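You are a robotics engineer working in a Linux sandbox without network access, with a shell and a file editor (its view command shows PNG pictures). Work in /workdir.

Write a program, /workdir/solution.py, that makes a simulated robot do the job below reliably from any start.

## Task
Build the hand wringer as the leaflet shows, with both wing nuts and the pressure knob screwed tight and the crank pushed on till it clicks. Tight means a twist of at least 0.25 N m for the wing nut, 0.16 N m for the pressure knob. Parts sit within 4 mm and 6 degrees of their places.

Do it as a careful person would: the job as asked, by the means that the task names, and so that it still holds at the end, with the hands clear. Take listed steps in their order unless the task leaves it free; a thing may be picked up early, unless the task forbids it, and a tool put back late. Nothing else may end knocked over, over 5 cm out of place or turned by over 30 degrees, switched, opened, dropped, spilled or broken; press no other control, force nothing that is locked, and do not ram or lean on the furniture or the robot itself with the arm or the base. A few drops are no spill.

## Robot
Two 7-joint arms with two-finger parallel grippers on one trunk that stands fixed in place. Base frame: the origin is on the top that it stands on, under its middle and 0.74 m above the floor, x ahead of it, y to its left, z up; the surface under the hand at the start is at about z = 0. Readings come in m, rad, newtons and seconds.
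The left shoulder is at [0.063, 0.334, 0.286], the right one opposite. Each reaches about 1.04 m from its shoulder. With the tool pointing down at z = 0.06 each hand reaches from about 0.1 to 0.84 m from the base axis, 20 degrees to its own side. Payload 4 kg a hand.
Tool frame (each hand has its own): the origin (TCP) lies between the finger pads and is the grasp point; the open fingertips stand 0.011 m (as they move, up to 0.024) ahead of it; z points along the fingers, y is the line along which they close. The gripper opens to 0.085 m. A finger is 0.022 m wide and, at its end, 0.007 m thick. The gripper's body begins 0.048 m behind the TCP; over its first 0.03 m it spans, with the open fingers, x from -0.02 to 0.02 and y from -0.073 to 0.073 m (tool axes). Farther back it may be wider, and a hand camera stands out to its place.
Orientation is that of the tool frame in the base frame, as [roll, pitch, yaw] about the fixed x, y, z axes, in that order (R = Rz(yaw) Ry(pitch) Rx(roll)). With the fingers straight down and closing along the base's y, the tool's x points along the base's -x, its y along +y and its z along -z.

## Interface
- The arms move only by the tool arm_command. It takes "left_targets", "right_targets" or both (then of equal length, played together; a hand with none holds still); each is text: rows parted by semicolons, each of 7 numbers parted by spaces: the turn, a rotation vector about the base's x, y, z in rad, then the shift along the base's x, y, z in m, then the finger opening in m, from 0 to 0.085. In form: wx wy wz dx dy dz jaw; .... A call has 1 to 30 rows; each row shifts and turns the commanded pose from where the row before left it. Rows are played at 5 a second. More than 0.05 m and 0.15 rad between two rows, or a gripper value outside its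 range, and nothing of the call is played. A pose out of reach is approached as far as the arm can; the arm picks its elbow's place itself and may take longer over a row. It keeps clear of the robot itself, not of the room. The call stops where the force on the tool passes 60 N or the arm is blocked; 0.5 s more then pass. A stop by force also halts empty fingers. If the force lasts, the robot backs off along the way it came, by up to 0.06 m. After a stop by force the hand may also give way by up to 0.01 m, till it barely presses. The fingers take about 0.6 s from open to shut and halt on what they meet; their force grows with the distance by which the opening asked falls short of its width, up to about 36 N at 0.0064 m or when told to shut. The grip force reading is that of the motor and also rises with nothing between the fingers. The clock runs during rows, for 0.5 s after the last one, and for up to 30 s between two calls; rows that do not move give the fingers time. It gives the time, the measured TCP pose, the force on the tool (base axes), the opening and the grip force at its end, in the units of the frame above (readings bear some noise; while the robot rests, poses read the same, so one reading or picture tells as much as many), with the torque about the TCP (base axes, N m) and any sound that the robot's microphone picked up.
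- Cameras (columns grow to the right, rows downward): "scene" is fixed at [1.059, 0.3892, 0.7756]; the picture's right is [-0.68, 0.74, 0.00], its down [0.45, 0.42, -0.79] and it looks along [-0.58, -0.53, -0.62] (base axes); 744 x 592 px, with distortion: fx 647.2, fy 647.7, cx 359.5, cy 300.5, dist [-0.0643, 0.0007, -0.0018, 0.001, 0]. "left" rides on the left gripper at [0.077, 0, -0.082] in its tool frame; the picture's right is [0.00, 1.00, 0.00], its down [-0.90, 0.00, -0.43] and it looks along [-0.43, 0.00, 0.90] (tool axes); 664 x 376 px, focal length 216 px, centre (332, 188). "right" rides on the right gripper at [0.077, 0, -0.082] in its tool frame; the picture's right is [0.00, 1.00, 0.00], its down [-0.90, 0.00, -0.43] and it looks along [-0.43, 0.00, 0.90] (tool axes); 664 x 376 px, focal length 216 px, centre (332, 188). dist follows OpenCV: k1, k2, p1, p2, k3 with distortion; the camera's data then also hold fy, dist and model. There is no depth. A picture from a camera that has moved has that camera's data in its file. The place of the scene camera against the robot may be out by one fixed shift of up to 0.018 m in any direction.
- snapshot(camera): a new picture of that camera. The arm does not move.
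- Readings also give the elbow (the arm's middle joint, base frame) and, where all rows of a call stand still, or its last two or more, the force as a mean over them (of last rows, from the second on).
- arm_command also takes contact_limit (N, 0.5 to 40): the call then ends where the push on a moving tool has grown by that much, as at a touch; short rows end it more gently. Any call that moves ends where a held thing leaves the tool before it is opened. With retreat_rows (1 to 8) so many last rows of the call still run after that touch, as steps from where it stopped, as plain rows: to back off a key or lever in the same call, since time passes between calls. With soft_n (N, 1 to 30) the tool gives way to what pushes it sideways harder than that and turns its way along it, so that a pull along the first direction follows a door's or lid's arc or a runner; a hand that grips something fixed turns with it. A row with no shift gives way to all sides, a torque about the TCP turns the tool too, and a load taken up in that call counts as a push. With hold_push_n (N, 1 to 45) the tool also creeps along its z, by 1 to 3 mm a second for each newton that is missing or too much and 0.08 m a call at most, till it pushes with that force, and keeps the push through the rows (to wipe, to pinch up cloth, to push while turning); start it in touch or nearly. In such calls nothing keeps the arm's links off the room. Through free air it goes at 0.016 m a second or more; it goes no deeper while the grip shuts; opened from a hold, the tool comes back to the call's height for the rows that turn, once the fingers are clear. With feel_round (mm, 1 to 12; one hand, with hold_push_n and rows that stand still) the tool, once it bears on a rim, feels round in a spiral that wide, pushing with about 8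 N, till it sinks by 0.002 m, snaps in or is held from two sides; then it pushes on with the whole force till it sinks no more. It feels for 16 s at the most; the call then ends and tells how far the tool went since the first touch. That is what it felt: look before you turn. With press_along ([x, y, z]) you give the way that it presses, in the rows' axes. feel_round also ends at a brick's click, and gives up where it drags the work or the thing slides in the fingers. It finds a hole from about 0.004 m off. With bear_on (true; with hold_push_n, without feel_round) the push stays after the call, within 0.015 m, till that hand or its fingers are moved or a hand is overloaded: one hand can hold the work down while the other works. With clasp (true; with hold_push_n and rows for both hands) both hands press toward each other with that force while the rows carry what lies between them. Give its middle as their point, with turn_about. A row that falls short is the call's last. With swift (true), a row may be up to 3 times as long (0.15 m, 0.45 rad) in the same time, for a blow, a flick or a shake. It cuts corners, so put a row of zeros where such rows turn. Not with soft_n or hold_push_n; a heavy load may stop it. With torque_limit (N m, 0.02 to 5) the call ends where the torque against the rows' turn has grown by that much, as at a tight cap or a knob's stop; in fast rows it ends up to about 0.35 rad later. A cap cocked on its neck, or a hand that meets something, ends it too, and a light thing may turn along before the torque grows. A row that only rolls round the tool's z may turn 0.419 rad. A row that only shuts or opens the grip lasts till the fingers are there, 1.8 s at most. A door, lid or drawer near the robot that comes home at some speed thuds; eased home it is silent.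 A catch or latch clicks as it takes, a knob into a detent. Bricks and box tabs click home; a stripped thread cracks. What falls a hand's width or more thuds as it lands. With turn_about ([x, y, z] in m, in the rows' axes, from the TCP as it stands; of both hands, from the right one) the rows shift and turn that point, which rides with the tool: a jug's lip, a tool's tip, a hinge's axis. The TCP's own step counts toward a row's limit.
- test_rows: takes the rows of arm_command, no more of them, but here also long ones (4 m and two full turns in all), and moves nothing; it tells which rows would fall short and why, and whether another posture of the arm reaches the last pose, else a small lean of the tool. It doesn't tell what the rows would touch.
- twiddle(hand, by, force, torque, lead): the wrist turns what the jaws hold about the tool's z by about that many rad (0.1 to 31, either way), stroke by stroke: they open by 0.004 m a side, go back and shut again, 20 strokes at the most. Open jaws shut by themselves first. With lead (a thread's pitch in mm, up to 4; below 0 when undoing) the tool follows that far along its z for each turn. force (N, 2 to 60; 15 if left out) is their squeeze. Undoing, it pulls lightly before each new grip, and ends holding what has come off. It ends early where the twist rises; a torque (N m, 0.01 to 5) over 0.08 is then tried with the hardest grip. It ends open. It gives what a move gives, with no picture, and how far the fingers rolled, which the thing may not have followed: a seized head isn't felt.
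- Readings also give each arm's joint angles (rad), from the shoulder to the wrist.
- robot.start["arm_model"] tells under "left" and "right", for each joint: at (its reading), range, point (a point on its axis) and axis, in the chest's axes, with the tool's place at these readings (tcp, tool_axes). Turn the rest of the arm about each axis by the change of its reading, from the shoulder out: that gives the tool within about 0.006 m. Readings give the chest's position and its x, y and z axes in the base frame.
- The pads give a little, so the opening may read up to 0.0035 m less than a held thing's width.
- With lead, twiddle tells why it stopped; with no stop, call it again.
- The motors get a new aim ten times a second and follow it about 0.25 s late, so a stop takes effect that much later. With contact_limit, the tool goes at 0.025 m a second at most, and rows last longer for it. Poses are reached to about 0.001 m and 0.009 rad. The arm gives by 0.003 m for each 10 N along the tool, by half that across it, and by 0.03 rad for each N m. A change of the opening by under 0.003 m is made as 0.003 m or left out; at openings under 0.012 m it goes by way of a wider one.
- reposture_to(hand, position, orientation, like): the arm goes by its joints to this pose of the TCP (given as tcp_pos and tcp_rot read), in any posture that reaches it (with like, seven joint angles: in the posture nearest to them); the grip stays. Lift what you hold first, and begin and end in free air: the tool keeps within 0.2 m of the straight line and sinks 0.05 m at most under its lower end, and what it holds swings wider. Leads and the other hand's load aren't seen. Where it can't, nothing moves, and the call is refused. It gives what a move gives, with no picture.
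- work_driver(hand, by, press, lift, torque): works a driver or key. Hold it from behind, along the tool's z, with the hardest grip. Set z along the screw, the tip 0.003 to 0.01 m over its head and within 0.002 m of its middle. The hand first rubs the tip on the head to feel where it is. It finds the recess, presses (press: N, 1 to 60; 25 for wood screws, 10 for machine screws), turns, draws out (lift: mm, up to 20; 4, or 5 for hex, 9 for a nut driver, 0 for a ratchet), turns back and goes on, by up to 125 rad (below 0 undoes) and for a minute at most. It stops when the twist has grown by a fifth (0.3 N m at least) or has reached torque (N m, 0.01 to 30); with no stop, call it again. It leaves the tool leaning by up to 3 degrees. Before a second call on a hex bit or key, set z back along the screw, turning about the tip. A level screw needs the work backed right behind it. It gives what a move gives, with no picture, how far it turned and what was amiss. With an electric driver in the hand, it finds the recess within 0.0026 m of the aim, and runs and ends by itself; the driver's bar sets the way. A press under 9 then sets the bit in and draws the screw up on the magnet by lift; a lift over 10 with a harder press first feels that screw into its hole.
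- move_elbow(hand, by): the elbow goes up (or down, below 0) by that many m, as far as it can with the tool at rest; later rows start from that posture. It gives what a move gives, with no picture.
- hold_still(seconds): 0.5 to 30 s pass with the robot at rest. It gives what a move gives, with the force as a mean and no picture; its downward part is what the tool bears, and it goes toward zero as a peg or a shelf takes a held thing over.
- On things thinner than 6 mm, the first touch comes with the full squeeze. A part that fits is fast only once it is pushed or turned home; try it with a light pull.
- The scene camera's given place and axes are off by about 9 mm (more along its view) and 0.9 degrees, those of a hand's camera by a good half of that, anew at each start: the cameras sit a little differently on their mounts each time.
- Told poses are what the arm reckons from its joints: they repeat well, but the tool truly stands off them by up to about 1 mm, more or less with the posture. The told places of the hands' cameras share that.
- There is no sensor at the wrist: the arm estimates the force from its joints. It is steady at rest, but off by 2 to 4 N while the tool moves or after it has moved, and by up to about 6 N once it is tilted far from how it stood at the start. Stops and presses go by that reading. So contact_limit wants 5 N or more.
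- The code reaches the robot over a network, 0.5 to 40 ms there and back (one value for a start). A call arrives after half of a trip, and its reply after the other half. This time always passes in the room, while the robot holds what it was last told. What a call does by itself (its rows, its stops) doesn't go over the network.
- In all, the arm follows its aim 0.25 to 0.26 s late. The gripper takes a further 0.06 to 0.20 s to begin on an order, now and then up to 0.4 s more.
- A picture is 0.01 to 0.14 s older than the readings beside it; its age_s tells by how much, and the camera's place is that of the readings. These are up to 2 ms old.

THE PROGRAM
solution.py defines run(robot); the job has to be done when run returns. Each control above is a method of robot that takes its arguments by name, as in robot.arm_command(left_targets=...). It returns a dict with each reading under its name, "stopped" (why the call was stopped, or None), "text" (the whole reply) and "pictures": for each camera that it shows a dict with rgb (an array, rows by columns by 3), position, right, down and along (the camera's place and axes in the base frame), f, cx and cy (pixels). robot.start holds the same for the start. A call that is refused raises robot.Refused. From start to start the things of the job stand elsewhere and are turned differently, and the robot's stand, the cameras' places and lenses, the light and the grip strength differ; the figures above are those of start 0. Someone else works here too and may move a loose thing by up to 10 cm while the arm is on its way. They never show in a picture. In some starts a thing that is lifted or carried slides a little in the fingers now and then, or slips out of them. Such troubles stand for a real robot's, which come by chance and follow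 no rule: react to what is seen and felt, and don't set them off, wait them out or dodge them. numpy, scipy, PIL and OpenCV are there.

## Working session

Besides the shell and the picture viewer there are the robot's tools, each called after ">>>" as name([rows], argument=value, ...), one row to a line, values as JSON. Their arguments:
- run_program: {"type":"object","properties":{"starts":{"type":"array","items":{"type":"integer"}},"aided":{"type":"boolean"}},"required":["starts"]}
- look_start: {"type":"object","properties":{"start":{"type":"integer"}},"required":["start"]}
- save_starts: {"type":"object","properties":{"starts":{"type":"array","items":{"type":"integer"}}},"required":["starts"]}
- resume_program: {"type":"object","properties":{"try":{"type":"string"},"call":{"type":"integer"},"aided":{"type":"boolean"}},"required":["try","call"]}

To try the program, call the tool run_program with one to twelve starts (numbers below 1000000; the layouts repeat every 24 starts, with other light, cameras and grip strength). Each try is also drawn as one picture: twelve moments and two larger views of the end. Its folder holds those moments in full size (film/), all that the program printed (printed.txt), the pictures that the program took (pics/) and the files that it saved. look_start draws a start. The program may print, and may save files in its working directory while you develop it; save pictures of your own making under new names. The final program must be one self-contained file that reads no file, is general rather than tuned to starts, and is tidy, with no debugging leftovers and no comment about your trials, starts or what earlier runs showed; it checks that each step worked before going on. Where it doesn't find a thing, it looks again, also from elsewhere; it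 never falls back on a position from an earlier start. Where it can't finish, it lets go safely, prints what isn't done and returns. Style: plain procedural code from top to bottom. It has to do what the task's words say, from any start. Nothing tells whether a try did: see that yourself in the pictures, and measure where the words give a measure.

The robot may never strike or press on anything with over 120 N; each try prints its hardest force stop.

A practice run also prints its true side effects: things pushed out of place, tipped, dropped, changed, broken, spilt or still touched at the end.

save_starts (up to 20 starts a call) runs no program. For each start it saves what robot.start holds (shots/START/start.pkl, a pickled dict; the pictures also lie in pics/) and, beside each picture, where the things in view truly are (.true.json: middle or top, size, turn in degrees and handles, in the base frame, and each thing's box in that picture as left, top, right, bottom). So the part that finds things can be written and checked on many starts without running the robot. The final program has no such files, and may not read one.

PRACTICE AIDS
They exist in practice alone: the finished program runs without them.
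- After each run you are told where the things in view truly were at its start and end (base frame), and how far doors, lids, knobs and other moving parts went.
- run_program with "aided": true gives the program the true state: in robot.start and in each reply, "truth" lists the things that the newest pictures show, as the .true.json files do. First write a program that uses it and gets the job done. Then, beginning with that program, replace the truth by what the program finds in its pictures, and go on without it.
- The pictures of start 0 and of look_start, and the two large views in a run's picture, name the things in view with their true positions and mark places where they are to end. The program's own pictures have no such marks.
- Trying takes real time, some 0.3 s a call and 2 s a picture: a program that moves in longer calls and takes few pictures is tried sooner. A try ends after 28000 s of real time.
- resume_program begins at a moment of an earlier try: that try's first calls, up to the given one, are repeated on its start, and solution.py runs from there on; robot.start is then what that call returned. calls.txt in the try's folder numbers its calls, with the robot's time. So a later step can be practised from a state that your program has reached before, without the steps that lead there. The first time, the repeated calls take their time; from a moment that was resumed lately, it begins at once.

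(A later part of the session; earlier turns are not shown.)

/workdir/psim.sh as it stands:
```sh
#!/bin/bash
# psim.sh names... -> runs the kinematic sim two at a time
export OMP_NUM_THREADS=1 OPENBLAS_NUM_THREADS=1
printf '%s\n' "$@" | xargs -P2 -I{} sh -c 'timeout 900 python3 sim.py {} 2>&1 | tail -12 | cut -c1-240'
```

```bash
cd /workdir; cat src/f_hands.py src/y_run.py
```

```text
# ---------------------------------------------------------------- measuring at the wringer

def near_things(thing, T, reach=0.2):
    return [other for other in loose_things([thing])
            if np.linalg.norm(middle_of(other) - T[:3, 3]) < reach + SHAPES[other["kind"]]["radius"]]


def loose_parts(thing, T, reach):
    """The parts that lie about within reach of a thing at T, the nearest first."""
    parts = [other for other in near_things(thing, T, reach)
             if other["kind"] in SEATS and not any(other.get(state) for state in ("fitted", "place", "waiting"))]
    return sorted(parts, key=lambda other: clearance(SHAPES[thing["kind"]], T, *models([other])[0], reach))


def watch(hand, thing, T):
    """Takes a picture of a part at T from the side, with the hand that doesn't hold it."""
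    shape, holder = SHAPES[thing["kind"]], other_hand(hand)
    middle, points = apply(T, shape["middle"]), apply(T, shape["at"][::len(shape["at"]) // 40])
    blockers = models(near_things(thing, T, 0.05)) + [(hand_model(STATE[holder]["jaw"]), tool(holder))]
    first_ray = unit(middle - (tool(holder) @ CAMERA)[:3, 3])
    options = []
    for heading, slant, far in itertools.product(range(0, 360, 30), (40, 55, 70), (0.17, 0.22, 0.3)):
        V = view_pose(middle, far + 0.3 * shape["radius"], heading, slant)
        eye = (V @ CAMERA)[:3, 3]
        ray = unit(middle - eye)
        q, strain = postures(hand, V)
        if len(q):
            shown = ~np.any([hidden(other, apply(inv(B), points), apply(inv(B), eye)) for other, B in blockers], 0)
            broadside = 1 - 0.8 * abs(ray @ T[:3, 1]) * (shape["radius"] > 0.06)
            options.append((shown.mean() ** 2 * (0.3 + np.linalg.norm(np.cross(ray, first_ray))) * broadside / far
                            / (1 + 0.1 * strain.min() + distance(V, STATE[hand]["aim"]) ** 0.3), V))
    return look_from(hand, [V for _, V in sorted(options, key=lambda option: -option[0])])


def register(picture, things, hiding):
    """Corrects the pose from which a picture was taken, so that it agrees with these things in it."""
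    told, lens = picture["tool"], CAMERA @ STATE[picture["hand"]]["mount"]
    hiding = picture["hands"] + hiding

    def scene(x):
        return [(picture, SHAPES[thing["kind"]], thing["at"], told @ nudge(x) @ lens, hiding) for thing in things]

    offsets, share, sigma = fit_edges(scene, [0.0015] * 3 + [0.003] * 3, (5, 3, 2, 1.5))
    log("  registered", picture["hand"], offsets[:3] / MM, offsets[3:] * 1000, "%.2f" % share, sigma[:3] / MM)  # DEV
    return {**picture, "tool": told @ nudge(offsets)}


def measure(thing, T, pictures, pivot, spread, strays):
    """Fits a part that is at T to within the spread, or has strayed by one of these offsets, both taken about the
    pivot; gives its pose and the share of its edges that were found."""
    shape = SHAPES[thing["kind"]]
    around = models(near_things(thing, T))
    views = [(picture, camera(picture), picture["hands"] + around) for picture in pictures]

    def moved(offsets):
        return pivot @ nudge(offsets) @ inv(pivot) @ T

    poses = [T] + [moved(offsets) for offsets in strays]
    starts = [0]
    for i in scan_edges(shape, poses, views).argsort()[::-1][:60]:
        if len(starts) < 5 and all(np.abs(apply(poses[i] - poses[k], shape["points"])).max() > 0.0025 for k in starts[1:]):
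            starts.append(i)
    found = []
    for number, i in enumerate(starts):
        start = np.array(strays[i - 1]) if i else np.zeros(6)
        offsets, share, sigma = fit_edges(lambda x: [(p, shape, moved(start + x), C, hiding) for p, C, hiding in views],
                                          np.array(spread) * (2 if number else 1), (3, 2, 2, 1.5))
        log("    fit", (offsets + start)[:3] / MM, np.degrees((offsets + start)[3:]), "%.2f" % share, sigma[:3] / MM)  # DEV
        found.append((share - 0.05 * (number > 0), moved(start + offsets), share))
    return max(found, key=lambda one: one[0])[1:]


def sight(hand, thing, T, place):
    """Pictures of a part at about T by this hand and by the other, brought into line with what it is to go on."""
    pictures = watch(other_hand(hand), thing, T)
    pictures = [take_picture(hand)] + pictures
    hiding = models(near_things(thing, T)) + [(SHAPES[thing["kind"]], T)]
    return pictures[0]["tool"], [register(p, place["on"], hiding) if place["on"] else p for p in pictures]


def fit_held(hand, pictures):
    """Measures how the part sits in the fingers; the first picture is this hand's own."""
    held, true = STATE[hand]["held"], pictures[0]["tool"]
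    thing = held["thing"]
    radius = SHAPES[thing["kind"]]["radius"]
    slides = [(x, 0, z, 0, tip, 0) for x in np.arange(-8, 8.1) * 0.0012 for z in np.arange(-4, 8.1) * 0.0012
              for tip in np.arange(-8, 8.1) * min(0.07, 0.002 / radius)]
    T, share = measure(thing, true @ inv(held["at"]), pictures, true @ shift(z=fingertip(held["width"]) - 0.007),
                       (0.0006, 0.0002, 0.0006, 0.003, 0.004, 0.005 if radius > 0.06 else 0.015), slides)
    log("  held", thing["kind"], "slid", (inv(true @ inv(held["at"])) @ T)[:3, 3] / MM, "%.1f" % angle(true @ inv(held["at"]), T), "%.2f" % share)  # DEV
    keep_fit(pictures, thing, T)  # DEV
    held["at"], thing["at"] = inv(T) @ true, T


# ---------------------------------------------------------------- taking and setting down

def level(thing):
    """Takes the noise out of the tilt of a thing that lies flat."""
    middle = middle_of(thing)
    for (down, _), likeness in itertools.product(RESTS[thing["kind"]], likenesses(thing["kind"])[:2]):
        now = (thing["at"] @ likeness)[:3, :3] @ down
        if between(now, -Z) < 3:
            thing["at"] = about(middle, turn_onto(now, -Z)) @ thing["at"]
            return


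def nearest_likeness(kind, T, wanted):
    return min((T @ likeness for likeness in likenesses(kind)), key=lambda other: angle(other, wanted))


def close_on(hand, thing, T, grip):
    """Shuts the fingers on a part at T; tells whether they hold it, and opens them again if they don't."""
    rough = grip["use"] == "rough"
    width = set_jaw(hand, 0 if rough else grip["width"] - (0.008 if thing["kind"] == "drip pan" else 0.018))
    log("  gripped", thing["kind"], "%.1f of %.1f" % (width / MM, grip["width"] / MM), reading(hand, "gripper_force"))  # DEV
    if (0.006 if rough else grip["width"] - 0.0045) < width < grip["width"] + 0.002:
        STATE[hand]["held"] = {**grip, "thing": thing, "at": inv(T) @ STATE[hand]["aim"], "taken": STATE[hand]["aim"],
                               "width": width if rough else grip["width"]}
    else:
        set_jaw(hand, grip["opening"])
    return bool(STATE[hand]["held"])


def still_there(thing, pictures):
    """Finds a part again in new pictures, in its seat if it was put in one, else on the top near where it was."""
    if thing.get("place"):
        T, share = measure(thing, thing["at"], pictures, pose(middle_of(thing)), [0.0015] * 3 + [0.02] * 3, [])
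        log("  still", (T - thing["at"])[:3, 3] / MM, "%.2f" % share)  # DEV
        if share > 0.4:
            thing["at"] = T
            return True
    thing["lost"] = not refind(thing, pictures, 0.12)
    level(thing)
    return not thing["lost"]


def reach_down(hand, thing, end, grip):
    """Brings the open fingers round a part; for a thin one they feel for what it lies on."""
    tips, points = lowest(hand_model(grip["width"]), end), apply(thing["at"], SHAPES[thing["kind"]]["points"])[:, 2]
    glide(hand, end @ shift(z=-0.035))
    if np.ptp(points) > 0.005 or tips < points.min() - 0.0005:
        return glide(hand, shift(z=max(0, 0.0008 - tips)) @ end, 0.01, contact_limit=14)
    glide(hand, end @ shift(z=0.005), 0.003, contact_limit=10)
    return tool(hand)[2, 3] < end[2, 3] + 0.002


def pick_up(thing, stance):
    """Looks at a part once more and lifts it; tells whether the hand has it."""
    hand, grip, kind = stance["hand"], stance["grip"], thing["kind"]
    park(other_hand(hand))
    end = stance["at"] @ grip["at"]
    heading = heading_of(-end[:3, 0])
    pictures = look_down(hand, middle_of(thing), 0.17 + 0.6 * SHAPES[kind]["radius"],
                         (heading + 90, heading - 90, heading, heading + 180))
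    set_jaw(hand, grip["opening"])
    go(hand, end @ shift(z=-0.06), stance["joints"])
    pictures.append(take_picture(hand))
    if not still_there(thing, pictures):
        return False
    keep_fit(pictures, thing, thing["at"])  # DEV
    T = nearest_likeness(kind, thing["at"], stance["at"])
    if distance(T, stance["at"]) > 0.008 or angle(T, stance["at"]) > 12:
        return False
    if reach_down(hand, thing, T @ grip["at"], grip) and close_on(hand, thing, T, grip):
        thing["place"] = None
        glide(hand, pose(stance["place"]["rise"] * stance["place"]["way"]) @ STATE[hand]["aim"], 0.015)
        return True
    shun(stance)
    glide(hand, STATE[hand]["aim"] @ shift(z=-0.06))
    for other in loose_parts(thing, thing["at"], 0.2):
        before = dict(other)
        if refind(other, pictures, 0.12, 0.85) and np.linalg.norm(middle_of(before) - middle_of(other)) < 0.02:
            other.update(before)
    return False


def let_go(hand):
    """Opens the fingers and draws them back."""
    arm = STATE[hand]
    held, arm["held"] = arm["held"], None
    if held:
        set_jaw(hand, held["opening"])
    glide(hand, arm["aim"] @ shift(z=-0.06), 0.015)


def line_up(stance):
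    """Brings the held part before its place and corrects its pose there; gives the tool's pose at the place."""
    hand, place = stance["hand"], stance["place"]
    thing, out = STATE[hand]["held"]["thing"], pose(place["rise"] * place["way"])
    end = stance["at"] @ STATE[hand]["held"]["at"]
    go(hand, out @ end, stance["joints"])
    for _ in range(4 * bool(place["on"])):
        told, pictures = sight(hand, thing, thing["at"], place)
        fit_held(hand, pictures)
        before, end = end, stance["at"] @ inv(thing["at"]) @ told
        glide(hand, out @ end)
        log("  corrected", (end - before)[:3, 3] / MM, "%.2f" % angle(end, before))  # DEV
        if distance(end, before) < 0.003 and angle(end, before) < 2:
            break
    return end


def lower_in(stance, aim, slack):
    """Lowers the held part to within slack of its place, aiming so far short; gives the tool's pose at the place."""
    hand, way = stance["hand"], stance["place"]["way"]
    across = np.array([np.cross(stance["at"][:3, 0], way), stance["at"][:3, 0]])
    for aside in ((0, 0), (0, 0), (1.4, 0), (-1.4, 0), (0, 1.4), (0, -1.4)):
        end = pose(aside @ across * MM) @ line_up(stance)
        glide(hand, pose(stance["place"]["rise"] * way) @ end)
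        glide(hand, pose(aim * way) @ end, 0.01, contact_limit=12)
        left = (tool(hand) - end)[:3, 3] @ way
        if left > slack and reading(hand, "wrist_force") @ way < 6:
            glide(hand, pose(aim * way) @ end, 0.005, contact_limit=14)
            left = (tool(hand) - end)[:3, 3] @ way
        log("  left", "%.1f" % (left / MM), "slack", slack)  # DEV
        if left < slack:
            return end
        glide(hand, pose(stance["place"]["rise"] * way) @ end, 0.012)
    raise RuntimeError(f"the {STATE[hand]['held']['thing']['kind']} didn't go into its place")


def set_down(stance):
    """Puts the held part in its seat and lets it go."""
    thing = STATE[stance["hand"]]["held"]["thing"]
    lower_in(stance, stance["short"] or -0.002, stance["short"] + 0.003)
    let_go(stance["hand"])
    thing["at"] = stance["at"]


def lay_down(hand):
    """Lowers the held part until it touches the top, and lets it go."""
    arm = STATE[hand]
    thing = arm["held"]["thing"]
    height = min(lowest(shape, arm["aim"] @ offset) for shape, offset in hand_and_load(hand))
    glide(hand, shift(z=-height - 0.003) @ arm["aim"], 0.008, contact_limit=10)
    let_go(hand)
    thing["at"] = shift(z=-lowest(SHAPES[thing["kind"]], thing["at"])) @ thing["at"]


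def hand_over(giving, taking):
    """Passes the held part to the other hand."""
    giver, taker, grip = giving["hand"], taking["hand"], taking["grip"]
    thing = STATE[giver]["held"]["thing"]
    go(giver, giving["at"] @ STATE[giver]["held"]["at"], giving["joints"])
    set_jaw(taker, grip["opening"])
    go(taker, taking["at"] @ grip["at"] @ shift(z=-0.075), taking["joints"])
    pictures = [take_picture(giver), take_picture(taker)]
    fit_held(giver, pictures)
    T = nearest_likeness(thing["kind"], thing["at"], taking["at"])
    end = T @ grip["at"]
    glide(taker, end @ shift(z=-0.05))
    if not (glide(taker, end, 0.01, contact_limit=14) and close_on(taker, thing, T, grip)):
        glide(taker, end @ shift(z=-0.075))
        raise RuntimeError(f"the {thing['kind']} couldn't be handed over")
    let_go(giver)
    park(giver)


def wrist_turn(hand):
    return STATE[hand]["signs"][6] * reading(hand, "joint angles")[6]


def twist(hand):
    """The torque that works against tightening."""
    return -reading(hand, "ft_torque") @ tool(hand)[:3, 2]


def wind(hand, zero, tight):
    """Turns what the fingers hold until the wrist stands at a quarter turn; tells whether the twist reached tight."""
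    for _ in range(12):
        rest = np.pi / 2 - wrist_turn(hand)
        if rest < 0.15:
            break
        if STATE["reading"]["stopped"] or twist(hand) - zero > 0.6 * tight:
            roll(hand, 0.08, step=0.05)
        else:
            roll(hand, rest, 0.0005 * rest, 0.125, torque_limit=0.42)
        log("NOTE wind", "q7 %.2f twist %.2f w %.1f z %.1f" % (wrist_turn(hand), twist(hand) - zero, reading(hand, "grip_width") / MM, tool(hand)[2, 3] / MM), reading(hand, "wrist_force"))  # DEV
        if twist(hand) - zero > tight:
            return True
    return False


def screw_in(stance):
    """Sets the held nut or knob on its thread and turns it, half a turn at a time, until it is tight."""
    hand, grip = stance["hand"], stance["grip"]
    arm = STATE[hand]
    thing = arm["held"]["thing"]
    lead_in, tight = THREADS[thing["kind"]]
    joints = np.r_[stance["joints"][:6], -1.9 * arm["signs"][6]]
    spun = turn(Z, np.degrees((stance["joints"] - joints)[6] * arm["signs"][6]))
    end = lower_in({**stance, "at": stance["at"] @ spun, "joints": joints}, 0.0, lead_in)
    home, arm["held"] = end @ inv(arm["held"]["at"]) @ grip["at"], None
    height, zeros = (tool(hand) - end)[2, 3], [0.0]
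    park(other_hand(hand))
    for _ in range(int(lead_in / 0.0006) + 8):
        thing["fast"] = wind(hand, np.mean(zeros), tight)
        if thing["fast"]:
            break
        set_jaw(hand, 0.048)
        roll(hand, -np.pi)
        zeros.append(twist(hand))
        height = max(height - 0.0006, 0.002)
        for _ in range(3):
            arm["aim"] = tool(hand)
            goal = pose(home[:3, 3] + height * Z, (turn_onto(arm["aim"][:3, 2], home[:3, 2]) @ arm["aim"])[:3, :3])
            if glide(hand, goal, 0.004) and distance(tool(hand), goal) < 0.002:
                break
        if not -0.0045 < set_jaw(hand, 0) - grip["width"] < 0.005:
            break
    thing["at"] = pose(stance["at"][:3, 3], (tool(hand) @ turn(Z, -28) @ inv(grip["at"]))[:3, :3])
    set_jaw(hand, 0.048)
    let_go(hand)


def push_on(stance):
    """Pushes the held crank onto its shaft until it clicks."""
    hand, way = stance["hand"], stance["place"]["way"]
    arm = STATE[hand]
    thing = arm["held"]["thing"]
    STATE["clicked"] = False
    end = lower_in(stance, -0.002, 0.008)
    for _ in range(25):
        if STATE["clicked"] or np.linalg.norm(reading(hand, "wrist_force")) > 54:
            break
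        glide(hand, pose(-0.0012 * way) @ arm["aim"])
        log("NOTE push", (tool(hand) - end)[:3, 3] / MM, reading(hand, "wrist_force"))  # DEV
    for _ in range(5):
        push = reading(hand, "wrist_force") @ way
        if push > 6:
            glide(hand, pose(0.00012 * push * way) @ arm["aim"])
    arm["aim"] = tool(hand)
    if not STATE["clicked"]:
        glide(hand, pose(stance["place"]["rise"] * way) @ end, 0.005)
        raise RuntimeError("the crank didn't click")
    let_go(hand)
    thing.update(at=stance["at"], fast=True)


def crank_way(hand, crank, raised_by):
    """The poses through which open fingers round the crank's handle turn it back by so many degrees."""
    axes, sign = pose(axes=all_of("frame")[0]["at"][:3, :3]), np.sign(raised_by)

    for share, lean, yaw in itertools.product((0.5, 0.35), (15, 0, 30, 45, -15), (-90, 90)):
        grasp = turn(X, -lean) @ turn(Z, yaw) @ DOWN @ shift(z=-0.015)
        way = [pose(apply(crank["at"] @ turn(Y, -done), (0, 0.052, -0.055))) @ axes @ turn(Y, share * (raised_by - done))
               @ shift(x=lead * sign) @ grasp
               for done, lead in zip(raised_by * np.array([0, 1, 2, 3, 4, 5, 6, 6]) / 6, [0] + [0.007] * 6 + [0])]
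        way = [way[0] @ shift(z=-0.06), *way, way[-1] @ shift(z=-0.06)]
        joints = [posture(hand, T) for T in way]
        if all(q is not None and link_room(hand, q) > 0 and np.abs(q - joints[0]).max() < 1.5
               and is_clear(hand_model(0.033), T, 0.004, loose_things([crank])) for q, T in zip(joints, way)):
            yield way


def hang_down(crank):
    """Turns the fitted crank by its handle until it is seen to hang straight down."""
    frame, hand = all_of("frame")[0], min(HANDS, key=lambda hand: distance(tool(hand), crank["at"]))
    for _ in range(5):
        pictures = sight(hand, crank, crank["at"], place_at(crank["at"], on=[frame]))[1]
        T, share = measure(crank, crank["at"], pictures, crank["at"], [0.001] * 3 + [0.01, 0.04, 0.01],
                           [(0, 0, 0, 0, swung, 0) for swung in np.arange(-2, 2, 0.03)])
        keep_fit(pictures, crank, T); log("NOTE share", share)  # DEV
        if share > 0.35:
            crank["at"] = T
        raised_by = np.degrees(rotvec(inv(frame["at"]) @ crank["at"])[1])
        log("NOTE crank raised by %.1f" % raised_by)  # DEV
        if abs(raised_by) < 3:
            return
        for hand, way in ((hand, way) for hand in HANDS for way in crank_way(hand, crank, raised_by)):
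            park(other_hand(hand))
            set_jaw(hand, 0.033)
            if travel(hand, way[0], posture(hand, way[0])):
                break
        else:
            break
        if all(glide(hand, T, 0.01, contact_limit=25) for T in way[1:-1]):
            crank["at"] = crank["at"] @ turn(Y, -raised_by)
        glide(hand, STATE[hand]["aim"] @ shift(z=-0.06), 0.015)
    raise RuntimeError("the crank is on, but doesn't hang straight down")


def seated(hand, thing, place):
    """Looks whether a part that was let go sits at its place."""
    wanted = thing["at"]
    pictures = sight(hand, thing, wanted, place)[1]
    strays = [(*up * place["way"], *lean * axis) for up in np.arange(0, place["rise"], 0.0012)
              for axis in wanted[:3, :2].T for lean in np.arange(-4, 5) * 0.002 / SHAPES[thing["kind"]]["radius"]]
    T, share = measure(thing, wanted, pictures, pose(middle_of(thing)), [0.001] * 3 + [0.012] * 3, strays)
    keep_fit(pictures, thing, T)  # DEV
    log("  seated", thing["kind"], (inv(wanted) @ T)[:3, 3] / MM, "%.1f" % angle(T, wanted), "%.2f" % share)  # DEV
    if share < 0.3:
        return thing.get("fast") or not search(thing, 1)
    rise = max(place["rise"] - (T - wanted)[:3, 3] @ place["way"], 0.02)
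    thing.update(at=T, place=place_at(T, rise, place["way"]))
    return share < 0.5 or (distance(T, wanted) < 0.004 and angle(T, wanted) < 7)


def search(thing, rounds=3):
    """Seeks a part on the top, ever farther from where it was; tells whether it was found."""
    middle, pictures = middle_of(thing) * (1, 1, 0), []
    first, second = sorted(HANDS, key=lambda hand: np.linalg.norm(STATE[hand]["shoulder"] - middle) + 0.2 * (hand == "left"))
    for hand, aside, far, reach in ((first, 0.07, 0.27, 0.17), (first, 0.17, 0.36, 0.35), (second, 0.2, 0.4, 0.6))[:rounds]:
        park(other_hand(hand))
        set_jaw(hand, 0.085)
        for heading in range(0, 360, 180 if aside < 0.1 else 90):
            pictures += look_down(hand, middle + apply(turn(Z, heading), aside * X), far, (heading, heading + 90, heading - 90))
        if refind(thing, pictures, reach, 0.6 if hand == second else 0.7):
            return True
    return False


def put_aside(hand):
    """Lays what the hand holds on a free piece of the top, the way it lay before, or else under the upright hand."""
    held = STATE[hand]["held"]
    if held:
        thing = held["thing"]
        lying = (held["taken"] if held["taken"][2, 2] < -0.45 else DOWN) @ inv(held["at"])
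        for T in free_places(thing, [lying]):
            end = shift(z=max(0, -lowest(hand_model(held["opening"]), T @ held["at"]))) @ T @ held["at"]
            if posture(hand, end) is not None and way_clear(hand, [end], 0.005, -0.001) and travel(hand, shift(z=0.06) @ end):
                lay_down(hand)
                thing["lost"] = True
                return
        raise RuntimeError(f"no place was found to lay the {thing['kind']} down")


def make_room(thing, goal):
    """Moves away a loose part that keeps the fingers from a part or from its goal."""
    kind = thing["kind"]
    for place in [goal] * bool(goal) + [place_of(thing)]:
        near = loose_parts(thing, place["at"], 0.3)
        count = next((count for count in range(len(near) + 1) if stances(kind, place, loose_things([thing, *near[:count]]))), 0)
        if count:
            thing["waiting"] = True
            bring(near[count - 1], None)
            thing["waiting"] = False
            return
    raise RuntimeError(f"no grip was found that moves the {kind}")


def carry(thing, stages, goal):
    """Makes one move of a part; tells whether that has brought it to its goal."""
    log("PLAN", thing["kind"], [(s["hand"], round(float(s["cost"]), 1), float(s["short"])) for s in stages], stages[0]["grip"]["use"], stages[0]["grip"]["at"][:3, 2], stages[0]["grip"]["at"][:3, 3] / MM, "" if stages[-1]["place"] is goal else stages[-1]["at"][:3, 3])  # DEV
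    if not pick_up(thing, stages[0]):
        return False
    if len(stages) == 4:
        hand_over(*stages[1:3])
    last = stages[-1]
    if last["place"] is not goal:
        line_up(last)
        lay_down(last["hand"])
        return goal is None
    (screw_in if goal["use"] == "screw" else push_on if thing["kind"] == "crank" else set_down)(last)
    return seated(last["hand"], thing, goal) or thing.get("fast")


def bring(thing, goal):
    """Moves a part to its goal, or out of the way if it has none, trying again where something goes amiss."""
    for _ in range(12):
        if thing.get("lost") and not search(thing):
            raise RuntimeError(f"the {thing['kind']} wasn't found again")
        if STATE["reading"]["clock"] - STATE["began"] > 900: raise RuntimeError("too slow")  # DEV
        stages = plan_move(thing, goal)
        if not stages:
            make_room(thing, goal)
            continue
        try:
            if carry(thing, stages, goal):
                return
        except RuntimeError as trouble:
            print(f"Trying again: {trouble}.")
            log("TROUBLE", trouble)  # DEV
            for stance in stages:
                shun(stance)
            for hand in HANDS:
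                put_aside(hand)
    raise RuntimeError(f"the {thing['kind']} couldn't be brought to its place")


def fit(kind, side):
    """Does one step of the leaflet."""
    thing = next(thing for thing in all_of(kind) if not thing.get("fitted"))
    if kind == "pressure knob":
        bring(thing, knob_socket())
    bring(thing, goal_of(kind, side))
    thing["fitted"] = True
    if not thing.get("fast", True):
        raise RuntimeError(f"the {kind} didn't become tight")
    if kind == "crank":
        hang_down(thing)


def run(robot):
    STATE.clear()
    STATE.update(robot=robot, reading=robot.start, things=[{"kind": "mast", "at": np.eye(4)}], mishaps=[], floor=0.265)
    for hand in HANDS:
        if RESUME: break  # DEV
        set_up_arm(hand)
    undone = list(STEPS)
    try:
        if not resume(robot): map_the_top()  # DEV
        # FINAL map_the_top()
        for step in STEPS:
            if dev_step(step, undone): continue  # DEV
            fit(*step)
            undone.remove(step)
    except (RuntimeError, robot.Refused) as trouble:
        print(f"Stopped: {trouble}. Not done: {', '.join(kind for kind, _ in undone)}.")
    for hand in HANDS:
        try:
            put_aside(hand)
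            park(hand)
        except (RuntimeError, robot.Refused) as trouble:
            print(f"The {hand} hand isn't clear: {trouble}.")
    if not undone:
        print("The wringer is built.")
    checkpoint(16)  # DEV
```

```bash
cd /workdir; (./psim.sh 019_start51:100 019_start52:100 020_start64:101 020_start62:101 020_start70:100 020_start71:100 > v/psim_a.txt 2>&1 &) ; cat src/d_tumble.py src/d_survey.py src/z_dev.py dev.py
```

```text
# ---------------------------------------------------------------- finding a part that lies anyhow

def expected_view(picture, things):
    """The depth and the colour that each pixel would have if there were only the hands, these things and the top."""
    size = picture["rgb"].shape[:2]
    rays = np.dstack([*np.indices(size)[::-1], np.ones(size)]) @ np.linalg.inv(picture["lens"]).T
    depths, colours = np.full(size, 9, np.float32), np.full(size, "wood", "U8")
    for shape, T in picture["hands"] + models(things):
        C = inv(T) @ camera(picture)
        for faces, corners, colour in zip(shape["planes"], shape["corners"], shape["colours"]):
            covered, points = np.zeros(size, np.uint8), apply(inv(C), corners)
            if points[:, 2].max() > 0.01:
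                fill(covered, pixels(picture, points), 1)
            where = np.nonzero(covered)
            rate = rays[where] @ (faces[:, :3] @ C[:3, :3]).T
            depth = np.where(rate < 0, (faces[:, :3] @ C[:3, 3] + faces[:, 3]) / -rate.clip(None, -1e-9), 0).max(1)
            nearer = depth < depths[where]
            where = where[0][nearer], where[1][nearer]
            depths[where], colours[where] = depth[nearer], colour
    return depths, colours


def evidence(kind, pictures, things, grid):
    """How much the pictures speak for a part at each point of a grid: its colours show there where others should."""
    total = 0
    for picture in pictures:
        depths, colours = expected_view(picture, things)
        odds = colour_odds(picture["tones"])
        ours = np.max([odds[colour] for colour in set(SHAPES[kind]["colours"])], 0)
        theirs = np.max([odds[colour] * cv2.dilate(np.float32(colours == colour), np.ones((3, 3))) for colour in odds], 0)
        gain = (ours - theirs) / (ours + theirs + 1)
        points = np.float32(apply(inv(camera(picture)), grid.reshape(len(grid), -1, 3)))
        gains, depths = (cv2.remap(values, np.float32(pixels(picture, points)), None, cv2.INTER_NEAREST)
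                         for values in (np.minimum(gain, 1.5 * gain), depths))
        total = total + gains * (points[..., 2] < depths + 0.002)
    return total.reshape(grid.shape[:3]) / len(pictures)


def likely_poses(shape, volume, corner, cell):
    """Poses at which a shape gathers the most of a volume's evidence, as (mean evidence, pose), the best first."""
    chance = np.random.default_rng(0)
    inside = (shape["at"] - 0.0008 * (shape["n1"] + shape["n2"]) - shape["middle"]) / cell
    inside = inside[chance.choice(len(inside), 150, p=shape["length"] / shape["length"].sum())]
    levers = np.linalg.norm(np.cross(inside[:, None], np.eye(3)), axis=2).max(0)
    volume = np.pad(volume, 1, constant_values=-1)

    def worth(turns, middles):
        cells = np.rint(inside @ turns.as_matrix().transpose(0, 2, 1) + middles[:, None]).astype(int)
        return volume.take(np.ravel_multi_index(cells.T, volume.shape, "clip")).mean(0)

    seeds = np.argwhere(volume >= min(0.6 * volume.max(), volume.max()))
    turns = Rotation.from_quat(chance.normal(size=(30000, 4)))
    middles = chance.choice(seeds, len(turns)) - turns.apply(chance.choice(inside, len(turns)))
    for count, step in zip(np.geomspace(1500, 150, 30).astype(int), np.geomspace(0.008, 0.0007, 30) / cell):
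        scores = worth(turns, middles).reshape(8, -1)
        best = scores.argmax(0) * scores.shape[1] + np.arange(scores.shape[1])
        best = np.tile(best[scores.max(0).argsort()[::-1][:count]], 8)
        noise = chance.normal(0, step, (len(best), 6)) * (np.arange(len(best)) >= count)[:, None]
        turns, middles = turns[best] * Rotation.from_rotvec(noise[:, 3:] / levers), middles[best] + 0.6 * noise[:, :3]
    return [(score, pose(corner + (middle - 1) * cell, axes) @ pose(-shape["middle"]))
            for score, middle, axes in zip(worth(turns, middles)[:count], middles, turns.as_matrix())]


def way_out(thing):
    """The place of a part that lies among other things, with a straight way on which it comes free of them."""
    shape, things, axes = SHAPES[thing["kind"]], loose_things([thing]), all_of("frame")[0]["at"][:3, :3]
    for way in unit(np.array([Z, Z + X, Z - X, Z + Y, Z - Y, Z + 4 * X, Z - 4 * X]) @ axes.T):
        for rise in np.arange(0.01, 0.2, 0.01):
            T = pose(rise * way) @ thing["at"]
            if not is_clear(shape, T, -0.002, things):
                break
            if rise > 0.035 and is_clear(shape, T, 0.008, things):
                return place_at(thing["at"], rise, way)
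    return place_at(thing["at"])


def find_tumbled(thing, pictures, middle):
    """Seeks a part in any pose near middle, on or against other things too; tells whether it was found."""
    kind, shape, things = thing["kind"], SHAPES[thing["kind"]], loose_things([thing])
    cell, half = (0.0025, 0.17) if shape["radius"] < 0.06 else (0.0035, 0.26)
    corner = np.array([middle[0] - half, middle[1] - half, 0])
    grid = corner + cell * np.moveaxis(np.indices((int(2 * half / cell),) * 2 + (int(0.25 / cell),)), 0, -1)
    starts = []
    for score, T in likely_poses(shape, evidence(kind, pictures, things, grid), corner, cell):
        if len(starts) < 10 and not any(np.abs(apply(T - other @ likeness, shape["box"])).max() < 0.008
                                        for _, other in starts for likeness in likenesses(kind)):
            starts.append((score, T))
    found = []
    for score, start in starts:
        tip = min(0.003 / shape["radius"], 0.15)
        T, share = fit_pose(kind, start, best_views(pictures, kind, start, things, 4) or pictures, things,
                            [0.003] * 3 + [tip] * 3, (4, 3, 2, 2, 1.5))
        log("    tumbled", kind, apply(T, shape["middle"]), T[2, :3], "%.0f" % heading_of(T[:3, 0]), "score %.2f share %.2f" % (score, share))  # DEV
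        if score > 0.12 and share > 0.33 and is_clear(shape, T, -0.004, things):
            found.append((score + share, T))
    if found:
        thing.update(at=max(found, key=lambda one: one[0])[1], lost=False)
        thing["place"] = way_out(thing)
    return bool(found)


# ---------------------------------------------------------------- looking about

def view_pose(target, far, heading, slant):
    """The tool's pose at which the camera sees target from so far, so many degrees off the upright."""
    return (pose(target) @ turn(Z, heading) @ turn(Y, -slant) @ shift(z=far) @ turn(Y, 13.5) @ DOWN
            @ pose(-CAMERA[:3, 3]))


def can_stand(hand, T):
    """The posture for T if the hand has room there, else None."""
    joints = posture(hand, T, reading(hand, "joint angles"))
    free = joints is not None and T[0, 3] > 0.04 and room_now(hand, joints) > 0
    return joints if free and way_clear(hand, [T], 0.025, STATE["floor"] + 0.01) else None


def look_from(hand, poses):
    """Takes a picture from the first of these poses that the hand can get to; gives a list of one picture or none."""
    for T in poses:
        joints = can_stand(hand, T)
        if joints is not None and travel(hand, T, joints, detours=False):
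            return [take_picture(hand)]
    return []


def look_down(hand, target, far, headings, slant=13.5):
    """Takes a picture of a place, from as nearly above it as the arm allows."""
    toward = unit((STATE[hand]["shoulder"] - target) * (1, 1, 0))
    return look_from(hand, [view_pose(target + step * toward, far, heading, slant)
                            for step in (0, 0.04, -0.04, 0.08, -0.08, 0.12, 0.18, 0.24, 0.32) for heading in headings])


def heading_of(direction):
    return np.degrees(np.arctan2(direction[1], direction[0]))


def find_frame():
    """Seeks the wringer's frame in front of the robot; gives its rough pose and the pictures taken."""
    pictures = []
    for x, y in ((0.35, -0.38), (0.35, -0.2), (0.55, -0.3), (0.35, -0.6), (0.35, 0), (0.2, -0.4)):
        pictures += look_down("right", np.array([x, y, 0]), 0.44, (90, 120, 60))
        if len(pictures) < 2:
            continue
        found = []
        for T in sweep("frame", pictures, (0.4, -0.25), 0.45, [], 2):
            middle = apply(T, SHAPES["frame"]["middle"])
            poses = [about(middle, turn(Z, half + yaw)) @ T for half in (0, 180) for yaw in (-4, -2, 0, 2, 4)]
            found += match("frame", poses, pictures, [], 0.04)
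        score, T = max(found, key=lambda pair: pair[0])
        log("frame", score, T[:3, 3], heading_of(T[:3, 0]))  # DEV
        if score > 0.6:
            return T, pictures
    raise RuntimeError("the wringer's frame wasn't found")


def set_datum(hand, offset, pictures):
    """Shifts all that an arm reckons by an offset, so that both arms agree on where the frame stands."""
    arm = STATE[hand]
    arm.update(datum=offset, bias=arm["bias"] + offset, aim=pose(offset) @ arm["aim"])
    for picture in pictures:
        if picture["hand"] == hand:
            picture["tool"] = pose(offset) @ picture["tool"]


def survey():
    """Finds the frame, calibrates both hand cameras on it and takes pictures of the whole top."""
    park("left")
    rough, pictures = find_frame()
    frame = {"kind": "frame", "at": rough}
    STATE["things"].append(frame)
    front = heading_of(rough[:3, 0])
    for hand, side in (("right", -1), ("left", 1)):
        views = []
        for heading, slant in ((0, 0), (90, 25), (180, 10), (270, 25)):
            heading = front + 90 - side * heading + 180 * (side > 0)
            views += look_down(hand, apply(rough, (0.012, 0, 0.05)), 0.34, (heading, heading + 20, heading - 20), slant)
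        found, share = calibrate(hand, views, frame["at"])
        if share < 0.45:
            raise RuntimeError(f"the {hand} camera couldn't be calibrated")
        if hand == "right":
            frame["at"] = shift(z=-found[2, 3]) @ found
        pictures += views
        set_datum(hand, (frame["at"] - found)[:3, 3], pictures)
        for x, y in ((0.18, 0.1), (0.16, 0.3), (0.08, 0.48), (-0.05, 0.27)):
            heading = front + 90 * side
            pictures += look_down(hand, apply(rough, (x, side * y, 0)), 0.4, (heading, heading + 30, heading - 30))
        park(hand)
    return pictures


def look_closer(frame, far):
    """Takes pictures of the top round the frame, piece by piece."""
    pictures = []
    for hand, side in (("right", -1), ("left", 1)):
        for y, x in itertools.product(np.arange(0.05, 0.6, 0.6 * far), np.arange(-0.06, 0.3, 0.55 * far)):
            heading = heading_of(frame[:3, 0]) + 90 * side
            pictures += look_down(hand, apply(frame, (x, side * y, 0)), far, (heading, heading + 60, heading - 60))
        park(hand)
    return pictures


def middle_of(thing):
    return apply(thing["at"], SHAPES[thing["kind"]]["middle"])


def all_of(*kinds):
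    return [thing for thing in STATE["things"] if thing["kind"] in kinds]


def screens(*but):
    """The things that hide parts rather than bear them."""
    return [thing for thing in loose_things(but) if thing["kind"] not in ("feed board", "rack", "roller rest")]


def best_views(pictures, kind, T, blockers, count=3):
    """The pictures that show a thing at T most fully and most closely."""
    shape = SHAPES[kind]
    points = apply(T, shape["at"][::len(shape["at"]) // 25])
    merits = []
    for picture in pictures:
        C = camera(picture)
        local = apply(inv(C), points)
        spots = pixels(picture, local)
        shown = (local[:, 2] > 0.03) & np.all((spots > 6) & (spots < np.subtract(picture["rgb"].shape[1::-1], 7)), 1)
        for other, B in picture["hands"] + models(blockers):
            shown &= ~hidden(other, apply(inv(B), points), apply(inv(B), C[:3, 3]))
        offset = C[:3, 3] - points.mean(0)
        merits.append(shown.mean() ** 3 * abs(offset[2]) / np.linalg.norm(offset) ** 2.5)
    return [pictures[i] for i in np.argsort(merits)[::-1][:count] if merits[i] > 0.15 * max(merits)]


def floors_under(kind, place):
    """The heights at which a thing over this place may rest."""
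    floors = [0.0, FLOORS.get(kind, 0.0)]
    for thing in loose_things():
        if thing["kind"] not in (kind, "leaflet", "roller rest") and SHAPES[thing["kind"]]["radius"] > 0.06:
            spot = apply(inv(thing["at"]), place)[:2]
            floors += [0.001 + thing["at"][2, 3] if thing["kind"] == "drip pan" else high[2] + thing["at"][2, 3]
                       for low, high in SHAPES[thing["kind"]]["bounds"]
                       if np.all(spot > low[:2] - 0.008) and np.all(spot < high[:2] + 0.008)]
    return [floor for i, floor in enumerate(floors)
            if floor < 0.03 and all(abs(floor - other) > 0.0045 for other in floors[:i])]


def examine(kind, rough, pictures, blockers):
    """Tries the ways in which a thing may lie near a rough pose; gives the best as a thing with its score."""
    shape = SHAPES[kind]
    middle = apply(rough, shape["middle"])
    views = best_views(pictures, kind, rough, blockers)
    if not views:
        return {"kind": kind, "at": rough, "score": 0.0}
    if shape["radius"] < 0.06:
        poses = [T for floor in floors_under(kind, middle) for T in rest_poses(kind, middle, floor, 16)]
    else:
        poses = [shift(z=floor - lowest(shape, rough)) @ about(middle, turn(Z, half + yaw)) @ rough
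                 for floor in floors_under(kind, middle) for half in (0, 180) for yaw in (-4, -2, 0, 2, 4)]
    starts = []
    for _, T in match(kind, poses, views, blockers, 0.012):
        if len(starts) < 4 and all(angle(T, other) > 20 or distance(T, other) > 0.004 for other in starts):
            starts.append(T)
    return max((judge(kind, T, views, blockers) for T in starts), key=lambda thing: thing["score"])


def judge(kind, start, views, blockers):
    """Fits a pose to the pictures and scores it by colours, outline and edges."""
    shape = SHAPES[kind]
    tip, sink = (0.04, 0.001) if shape["radius"] < 0.06 else (0.002, 0.0004)
    T, share = fit_pose(kind, start, views, blockers, (0.004, 0.004, sink, tip, tip, 0.15), (3, 2, 2, 1.5))
    afloat = max(0.0, abs(lowest(shape, T) - lowest(shape, start)) - 0.002)
    score = match(kind, [T], views, blockers, 0)[0][0] + share - 50 * afloat
    log("    judge", kind, apply(T, SHAPES[kind]["middle"]), T[2, :3], "%.0f" % heading_of(T[:3, 0]), "score %.2f share %.2f" % (score, share))  # DEV
    return {"kind": kind, "at": T, "score": score}


def overlap(a, b):
    """Whether two findings claim the same piece of the top."""
    return (np.linalg.norm((middle_of(a) - middle_of(b))[:2]) < 0.014
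            or clearance(SHAPES[a["kind"]], a["at"], SHAPES[b["kind"]], b["at"], 0.001) < -0.005)


def find_leaflet(pictures, frame):
    shape = SHAPES["leaflet"]
    found = []
    for T in sweep("leaflet", pictures, middle_of(frame), 0.6, [frame], 3):
        if T[:3, 0] @ frame["at"][:3, 0] < 0:
            T = about(apply(T, shape["middle"]), turn(Z, 180)) @ T
        for slide in (-0.03, 0, 0.03):
            found.append(fit_pose("leaflet", T @ shift(y=slide), pictures, [frame], (0.02, 0.02, 1e-4, 1e-4, 1e-4, 0.05),
                                  (12, 8, 5, 3, 2)))
    T, share = max(found, key=lambda pair: pair[1])
    return {"kind": "leaflet", "at": T, "score": share}


def find_rack(pictures, blockers):
    """Finds the rack under the two washers."""
    first, second = (middle_of(washer) for washer in all_of("washer"))
    found = []
    for a, b in ((first, second), (second, first)):
        T = pose((a + b) * (0.5, 0.5, 0)) @ turn(Z, heading_of(b - a) - 90) @ shift(y=0.03515)
        views = best_views(pictures, "rack", T, blockers, 4)
        found += [judge("rack", T, views, blockers)] if views else []
    return max(found, key=lambda thing: thing["score"])


COUNTS = ({"top bar": 1, "lower roller": 1, "upper roller": 1, "leaf spring": 1, "drip pan": 1, "feed board": 1},
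          {"lower bearing": 2, "upper bearing": 2, "washer": 2, "wing nut": 2, "pressure knob": 1, "crank": 1})


def take_stock(pictures):
    """Finds the parts that aren't known yet in the pictures, the long ones first."""
    frame = all_of("frame")[0]
    for counts in COUNTS:
        blockers = screens()
        found = []
        for kind, count in counts.items():
            if len(all_of(kind)) < count:
                places = sweep(kind, pictures, apply(frame["at"], (0.05, 0, 0)), 0.66, blockers, count + 2)
                found += [examine(kind, T, pictures, blockers) for T in places]
        for thing in sorted(found, key=lambda thing: -thing["score"]):
            log("  found", thing["kind"], middle_of(thing), "%.2f" % thing["score"])  # DEV
            if (len(all_of(thing["kind"])) < counts[thing["kind"]] and thing["score"] > 0.8
                    and not any(overlap(thing, other) for other in STATE["things"])):
                STATE["things"].append({**thing, "usual": thing["score"]})


def outline_top():
    """Notes how far the top is known to go: it bears the middles of all things."""
    STATE["top"] = ConvexHull([middle_of(thing)[:2] for thing in STATE["things"]]).equations


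def map_the_top():
    """Finds the frame, the leaflet, every part and what the parts lie on."""
    pictures = survey()
    frame = all_of("frame")[0]
    STATE["things"].append(find_leaflet([p for p in pictures if p["hand"] == "right"], frame))
    STATE["floor"] = 0.05
    for far in (0.3, 0.24, None):
        take_stock(pictures)
        missing = [kind for counts in COUNTS for kind, count in counts.items() if len(all_of(kind)) < count]
        if not missing:
            break
        log("TROUBLE missing", missing)  # DEV
        if not far:
            raise RuntimeError("not found: " + ", ".join(missing))
        pictures += look_closer(frame["at"], far)
    STATE["things"].append(find_rack(pictures, all_of("frame", "leaflet")))
    lower, upper = (thing["at"] for thing in all_of("lower roller") + all_of("upper roller"))
    STATE["things"].append({"kind": "roller rest",
                            "at": pose((lower + upper)[:3, 3] * (0.5, 0.5, 0)) @ turn(Z, heading_of(lower[:3, 0]))})
    outline_top()


def refind(thing, pictures, reach, doubt=0.7):
    """Seeks a thing within reach of where it was, asking for this share of its usual score; tells whether it was found."""
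    kind, blockers = thing["kind"], screens(thing)
    places = [thing["at"]] if lowest(SHAPES[kind], thing["at"]) < 0.03 else []
    for T in sweep(kind, pictures, middle_of(thing), reach, blockers, 2):
        if not places or np.linalg.norm((apply(T, SHAPES[kind]["middle"]) - middle_of(thing))[:2]) > 0.008:
            places.append(T)
    found = [examine(kind, T, pictures, blockers) for T in places]
    found = [one for one in found if one["score"] > doubt * min(thing["usual"], 1.8)
             and not any(overlap(one, other) for other in blockers)]
    if found:
        best = max(found, key=lambda one: one["score"] - np.linalg.norm(middle_of(one) - middle_of(thing)))
        log("refound", kind, "%.2f" % best["score"], "moved", (middle_of(best) - middle_of(thing)) / MM, "%.1f" % angle(best["at"], thing["at"]), "low %.1f" % (lowest(SHAPES[kind], best["at"]) / MM))  # DEV
        thing.update(best, lost=False, place=None)
    return bool(found)


import pickle, time, os  # DEV
np.set_printoptions(precision=3, suppress=True, linewidth=220)  # DEV
LOG = []  # DEV
RESUME = None  # DEV
def log(*a):  # DEV
    if not LOG: LOG.append(open("log.txt", "w"))  # DEV
    LOG[0].write(" ".join(str(x) for x in a) + "\n"); LOG[0].flush()  # DEV
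def keep_picture(hand, shot, picture):  # DEV
    n = STATE["count"] = STATE.get("count", -1) + 1  # DEV
    picture["number"] = n  # DEV
    state = {"things": [dict(t) for t in STATE["things"]], "mount": STATE[hand]["mount"], "arms": {h: STATE[h] for h in HANDS}}  # DEV
    reading = {k: v for k, v in STATE["reading"].items() if k not in ("pictures", "text", "truth", "arm_model")}  # DEV
    shot = dict(shot); shot["rgb"] = cv2.imencode(".png", shot["rgb"])[1]  # DEV
    pickle.dump({"hand": hand, "shot": shot, "reading": reading, "state": state, "truth": STATE.get("truth")}, open("P%03d.pkl" % n, "wb"))  # DEV
    log("picture", n, hand, "cam-aim", (picture["tool"][:3, 3] - STATE[hand]["aim"][:3, 3]) / MM, "cam-tcp", (picture["tool"][:3, 3] - tool(hand)[:3, 3]) / MM)  # DEV
def keep_fit(pictures, thing, T):  # DEV
    shape, ims = SHAPES[thing["kind"]], []  # DEV
    for p in pictures:  # DEV
        C = camera(p); im = (255 * (p["rgb"][:, :, ::-1] / 255.) ** 0.75).astype(np.uint8)  # DEV
        U = pixels(p, apply(inv(C) @ T, shape["points"])); lo = np.maximum(U.min(0) - 25, 0).astype(int); hi = np.minimum(U.max(0) + 25, (664, 376)).astype(int)  # DEV
        if np.any(hi - lo < 5): continue  # DEV
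        s = int(np.clip(450 / (hi - lo).max(), 1, 5)); im = cv2.resize(im[lo[1]:hi[1], lo[0]:hi[0]], None, fx=s, fy=s, interpolation=cv2.INTER_CUBIC)  # DEV
        for a in pixels(p, apply(inv(C) @ T, shape["at"][visible_edges(p, shape, T, C, p["hands"] + models(near_things(thing, T)))])):  # DEV
            cv2.circle(im, tuple((((a - lo + .5) * s - .5) * 16).astype(int)), 10, (255, 0, 255), -1, cv2.LINE_AA, 4)  # DEV
        ims.append(im)  # DEV
    if ims: cv2.imwrite("F%03d.png" % STATE["count"], np.hstack([np.pad(i, ((0, max(len(j) for j in ims) - len(i)), (0, 4), (0, 0))) for i in ims]))  # DEV
    for t in STATE.get("truth") or []:  # DEV
        if t["name"].endswith(thing["kind"]) and np.linalg.norm(t["centre"] - apply(T, shape["middle"])) < 0.03:  # DEV
            log("  TRUTH", STATE["count"], "est-true", (apply(T, shape["middle"]) - t["centre"]) / MM, "yaw %.1f" % heading_of(T[:3, 0]), t.get("yaw"), "tilt", t.get("tilt"), "true in frame", apply(inv(all_of("frame")[0]["at"]), t["centre"]) / MM)  # DEV
def checkpoint(step):  # DEV
    STATE["step"] = step; log("CHECKPOINT", step, "calls", STATE.get("calls"), "clock", STATE["reading"]["clock"], "cpu %.0f" % time.process_time())  # DEV
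    pickle.dump({k: v for k, v in STATE.items() if k not in ("robot", "reading")}, open("S%02d.pkl" % step, "wb"))  # DEV
def resume(robot):  # DEV
    if RESUME: STATE.update(pickle.loads(RESUME))  # DEV
    return bool(RESUME)  # DEV
def dev_step(step, undone):  # DEV
    number = STEPS.index(step)  # DEV
    if number >= max(STATE.get("step", 0), FIRST):  # DEV
        checkpoint(number); STATE["began"] = STATE["reading"]["clock"]  # DEV
        try: fit(*step)  # DEV
        except RuntimeError as trouble:  # DEV
            log("FATAL", trouble)  # DEV
            if number < 9: raise  # DEV
            print("FATAL", trouble); [put_aside(h) for h in HANDS]; return True  # DEV
    undone.remove(step)  # DEV
    return True  # DEV
FIRST = 0  # DEV
import glob,os,sys
for f in sorted(glob.glob('/workdir/src/*.py')): exec(compile(open(f).read(),f,'exec'))
from mont import mont
VERB=[False]
def log(*a):
    if VERB[0]:print(*a)
def boot(i=0):
    STATE.clear();STATE['reading']=pickle.load(open(f'shots/{i%24}/start.pkl','rb'));STATE['things']=[]
    for h in HANDS:set_up_arm(h)
def oldpic(f,hand='right'):
    c=pickle.load(open(f,'rb'));p=read_picture(hand,c);p['hands']=p['hands'][HANDS.index(hand):][:1];return p
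def loadpic(run,n,state=False):
    d=pickle.load(open(glob.glob(f'runs/{run}*/P%03d.pkl'%n)[0],'rb'));d['shot']['rgb']=cv2.imdecode(d['shot']['rgb'],1)
    STATE['reading']={**STATE['reading'],**d['reading']}
    if state:STATE['things']=d['state']['things'];STATE[d['hand']]['mount']=d['state']['mount']
    STATE[d['hand']]['datum']=d['state']['arms'][d['hand']].get('datum',np.zeros(3)) if 'arms' in d['state'] else np.zeros(3)
    p=read_picture(d['hand'],d['shot']);p['number']=n;return p
def draw(p,items,s=2,roi=None,C=None,gain=1.3,pad=12):
    C=camera(p) if C is None else C
    im=(255*(p['rgb'][:,:,::-1]/255.)**(1/gain)).astype(np.uint8)
    im=cv2.resize(im,None,fx=s,fy=s,interpolation=cv2.INTER_CUBIC);U=[]
    items=[(SHAPES[k] if isinstance(k,str) else k,T) for k,T in items]
    for shape,T in items:
        i=visible_edges(p,shape,T,C,[])
        if not len(i):continue
        d=shape['tangent'][i]*shape['length'][i][:,None]*0.25
        A,B=(pixels(p,apply(inv(C)@T,shape['at'][i]+k*d)) for k in(-1,1));U.append(A)
        for a,b in zip(A,B):cv2.line(im,tuple((((a+.5)*s-.5)*16).astype(int)),tuple((((b+.5)*s-.5)*16).astype(int)),(255,0,255),1,cv2.LINE_AA,4)
    if roi=='auto' and U:
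        U=np.vstack(U);lo=np.maximum(U.min(0)-pad,0).astype(int);hi=(U.max(0)+pad).astype(int);roi=(*lo,*(hi-lo))
    if roi and roi!='auto': im=im[roi[1]*s:(roi[1]+roi[3])*s,roi[0]*s:(roi[0]+roi[2])*s]
    return np.ascontiguousarray(im)
def yaw_of(T):return np.degrees(np.arctan2(T[1,0],T[0,0]))
def load_survey(run):
    boot(0);P=[loadpic(run,k) for k in range(18)]
    for h,k in(('right',9),('left',17)):
        d=pickle.load(open(glob.glob(f'runs/{run}*/P%03d.pkl'%k)[0],'rb'));STATE[h]['mount']=d['state']['mount']
    STATE['things']=d['state']['things'][:1];return P
def ray(p,u,v):
    C=camera(p);return C[:3,3],C[:3,:3]@np.linalg.solve(p['lens'],[u,v,1])
def onz(p,u,v,z=0):
    o,d=ray(p,u,v);return o+d*(z-o[2])/d[2]
def at_picture(run,ns):
    """state as at the last of the pictures ns"""
    boot(int(run.split('start')[1]))
    d=pickle.load(open(glob.glob(f'runs/{run}*/P%03d.pkl'%ns[-1])[0],'rb'))
    S=pickle.load(open(sorted(glob.glob(f'runs/{run}*/S*.pkl'))[0],'rb'))
    STATE.update({k:v for k,v in S.items() if k in('top','floor')});[STATE[h].update(d['state']['arms'][h]) for h in HANDS];STATE['things']=d['state']['things']
    for h in HANDS:
        if STATE[h]['held']:
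            t=STATE[h]['held']['thing'];STATE[h]['held']['thing']=min(all_of(t['kind']),key=lambda o:distance(o['at'],t['at']))
    return [loadpic(run,n) for n in ns]
def at_step(run,n):
    last=sorted(glob.glob(f'runs/{run}*/P*.pkl'))
    S=pickle.load(open(glob.glob(f'runs/{run}*/S%02d.pkl'%n)[0],'rb'))
    at_picture(run,[S['count']]);[STATE[h].update(S.pop(h)) for h in HANDS];STATE.update(S);STATE.setdefault('mishaps',[])
    add_columns()
    for t in STATE['things']:t.setdefault('usual',t.get('score'))
    for h in HANDS:STATE[h]['parked']=arm_spine(h,posture(h,parking(h)))
COL={'brown':(40,70,120),'green':(60,130,50),'steel':(170,170,170),'black':(30,30,30),'red':(40,40,200),'cream':(190,225,235),'blue':(160,110,70),'slate':(90,70,60),'brass':(40,160,200),'wood':(110,170,215),'paper':(235,235,235),'hand':(200,0,200)}
def topview(extra=(),k=650,things=None):
    im=np.full((int(1.0*k),int(1.6*k),3),255,np.uint8)
    def uv(P):P=np.atleast_2d(P);return np.c_[(P[:,1]+1.0)*k,(P[:,0]+0.15)*k]
    for h in HANDS:cv2.circle(im,uv(STATE[h]['shoulder'])[0].astype(int),int(.047*k),(0,0,0),1)
    items=[(SHAPES[t['kind']],t['at']) for t in (things or STATE['things'])]+list(extra)
    ps=[(apply(T,c),col) for s,T in items for c,col in zip(s['corners'],s['colours'])]
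    for P,col in sorted(ps,key=lambda p:p[0][:,2].max()):
        H=cv2.convexHull((uv(P)*16).astype(np.int32))
        if col!='hand':cv2.fillConvexPoly(im,H,COL[col],cv2.LINE_AA,4)
        cv2.polylines(im,[H],True,(0,0,0) if col!='hand' else COL[col],1,cv2.LINE_AA,4)
    return im
def add_columns():
    if not all_of('column'):STATE['things']+=[{'kind':'column','at':pose(STATE[h]['shoulder']*(1,1,0))} for h in HANDS]
    if not all_of('mast'):STATE['things']+=[{'kind':'mast','at':np.eye(4)}]
```

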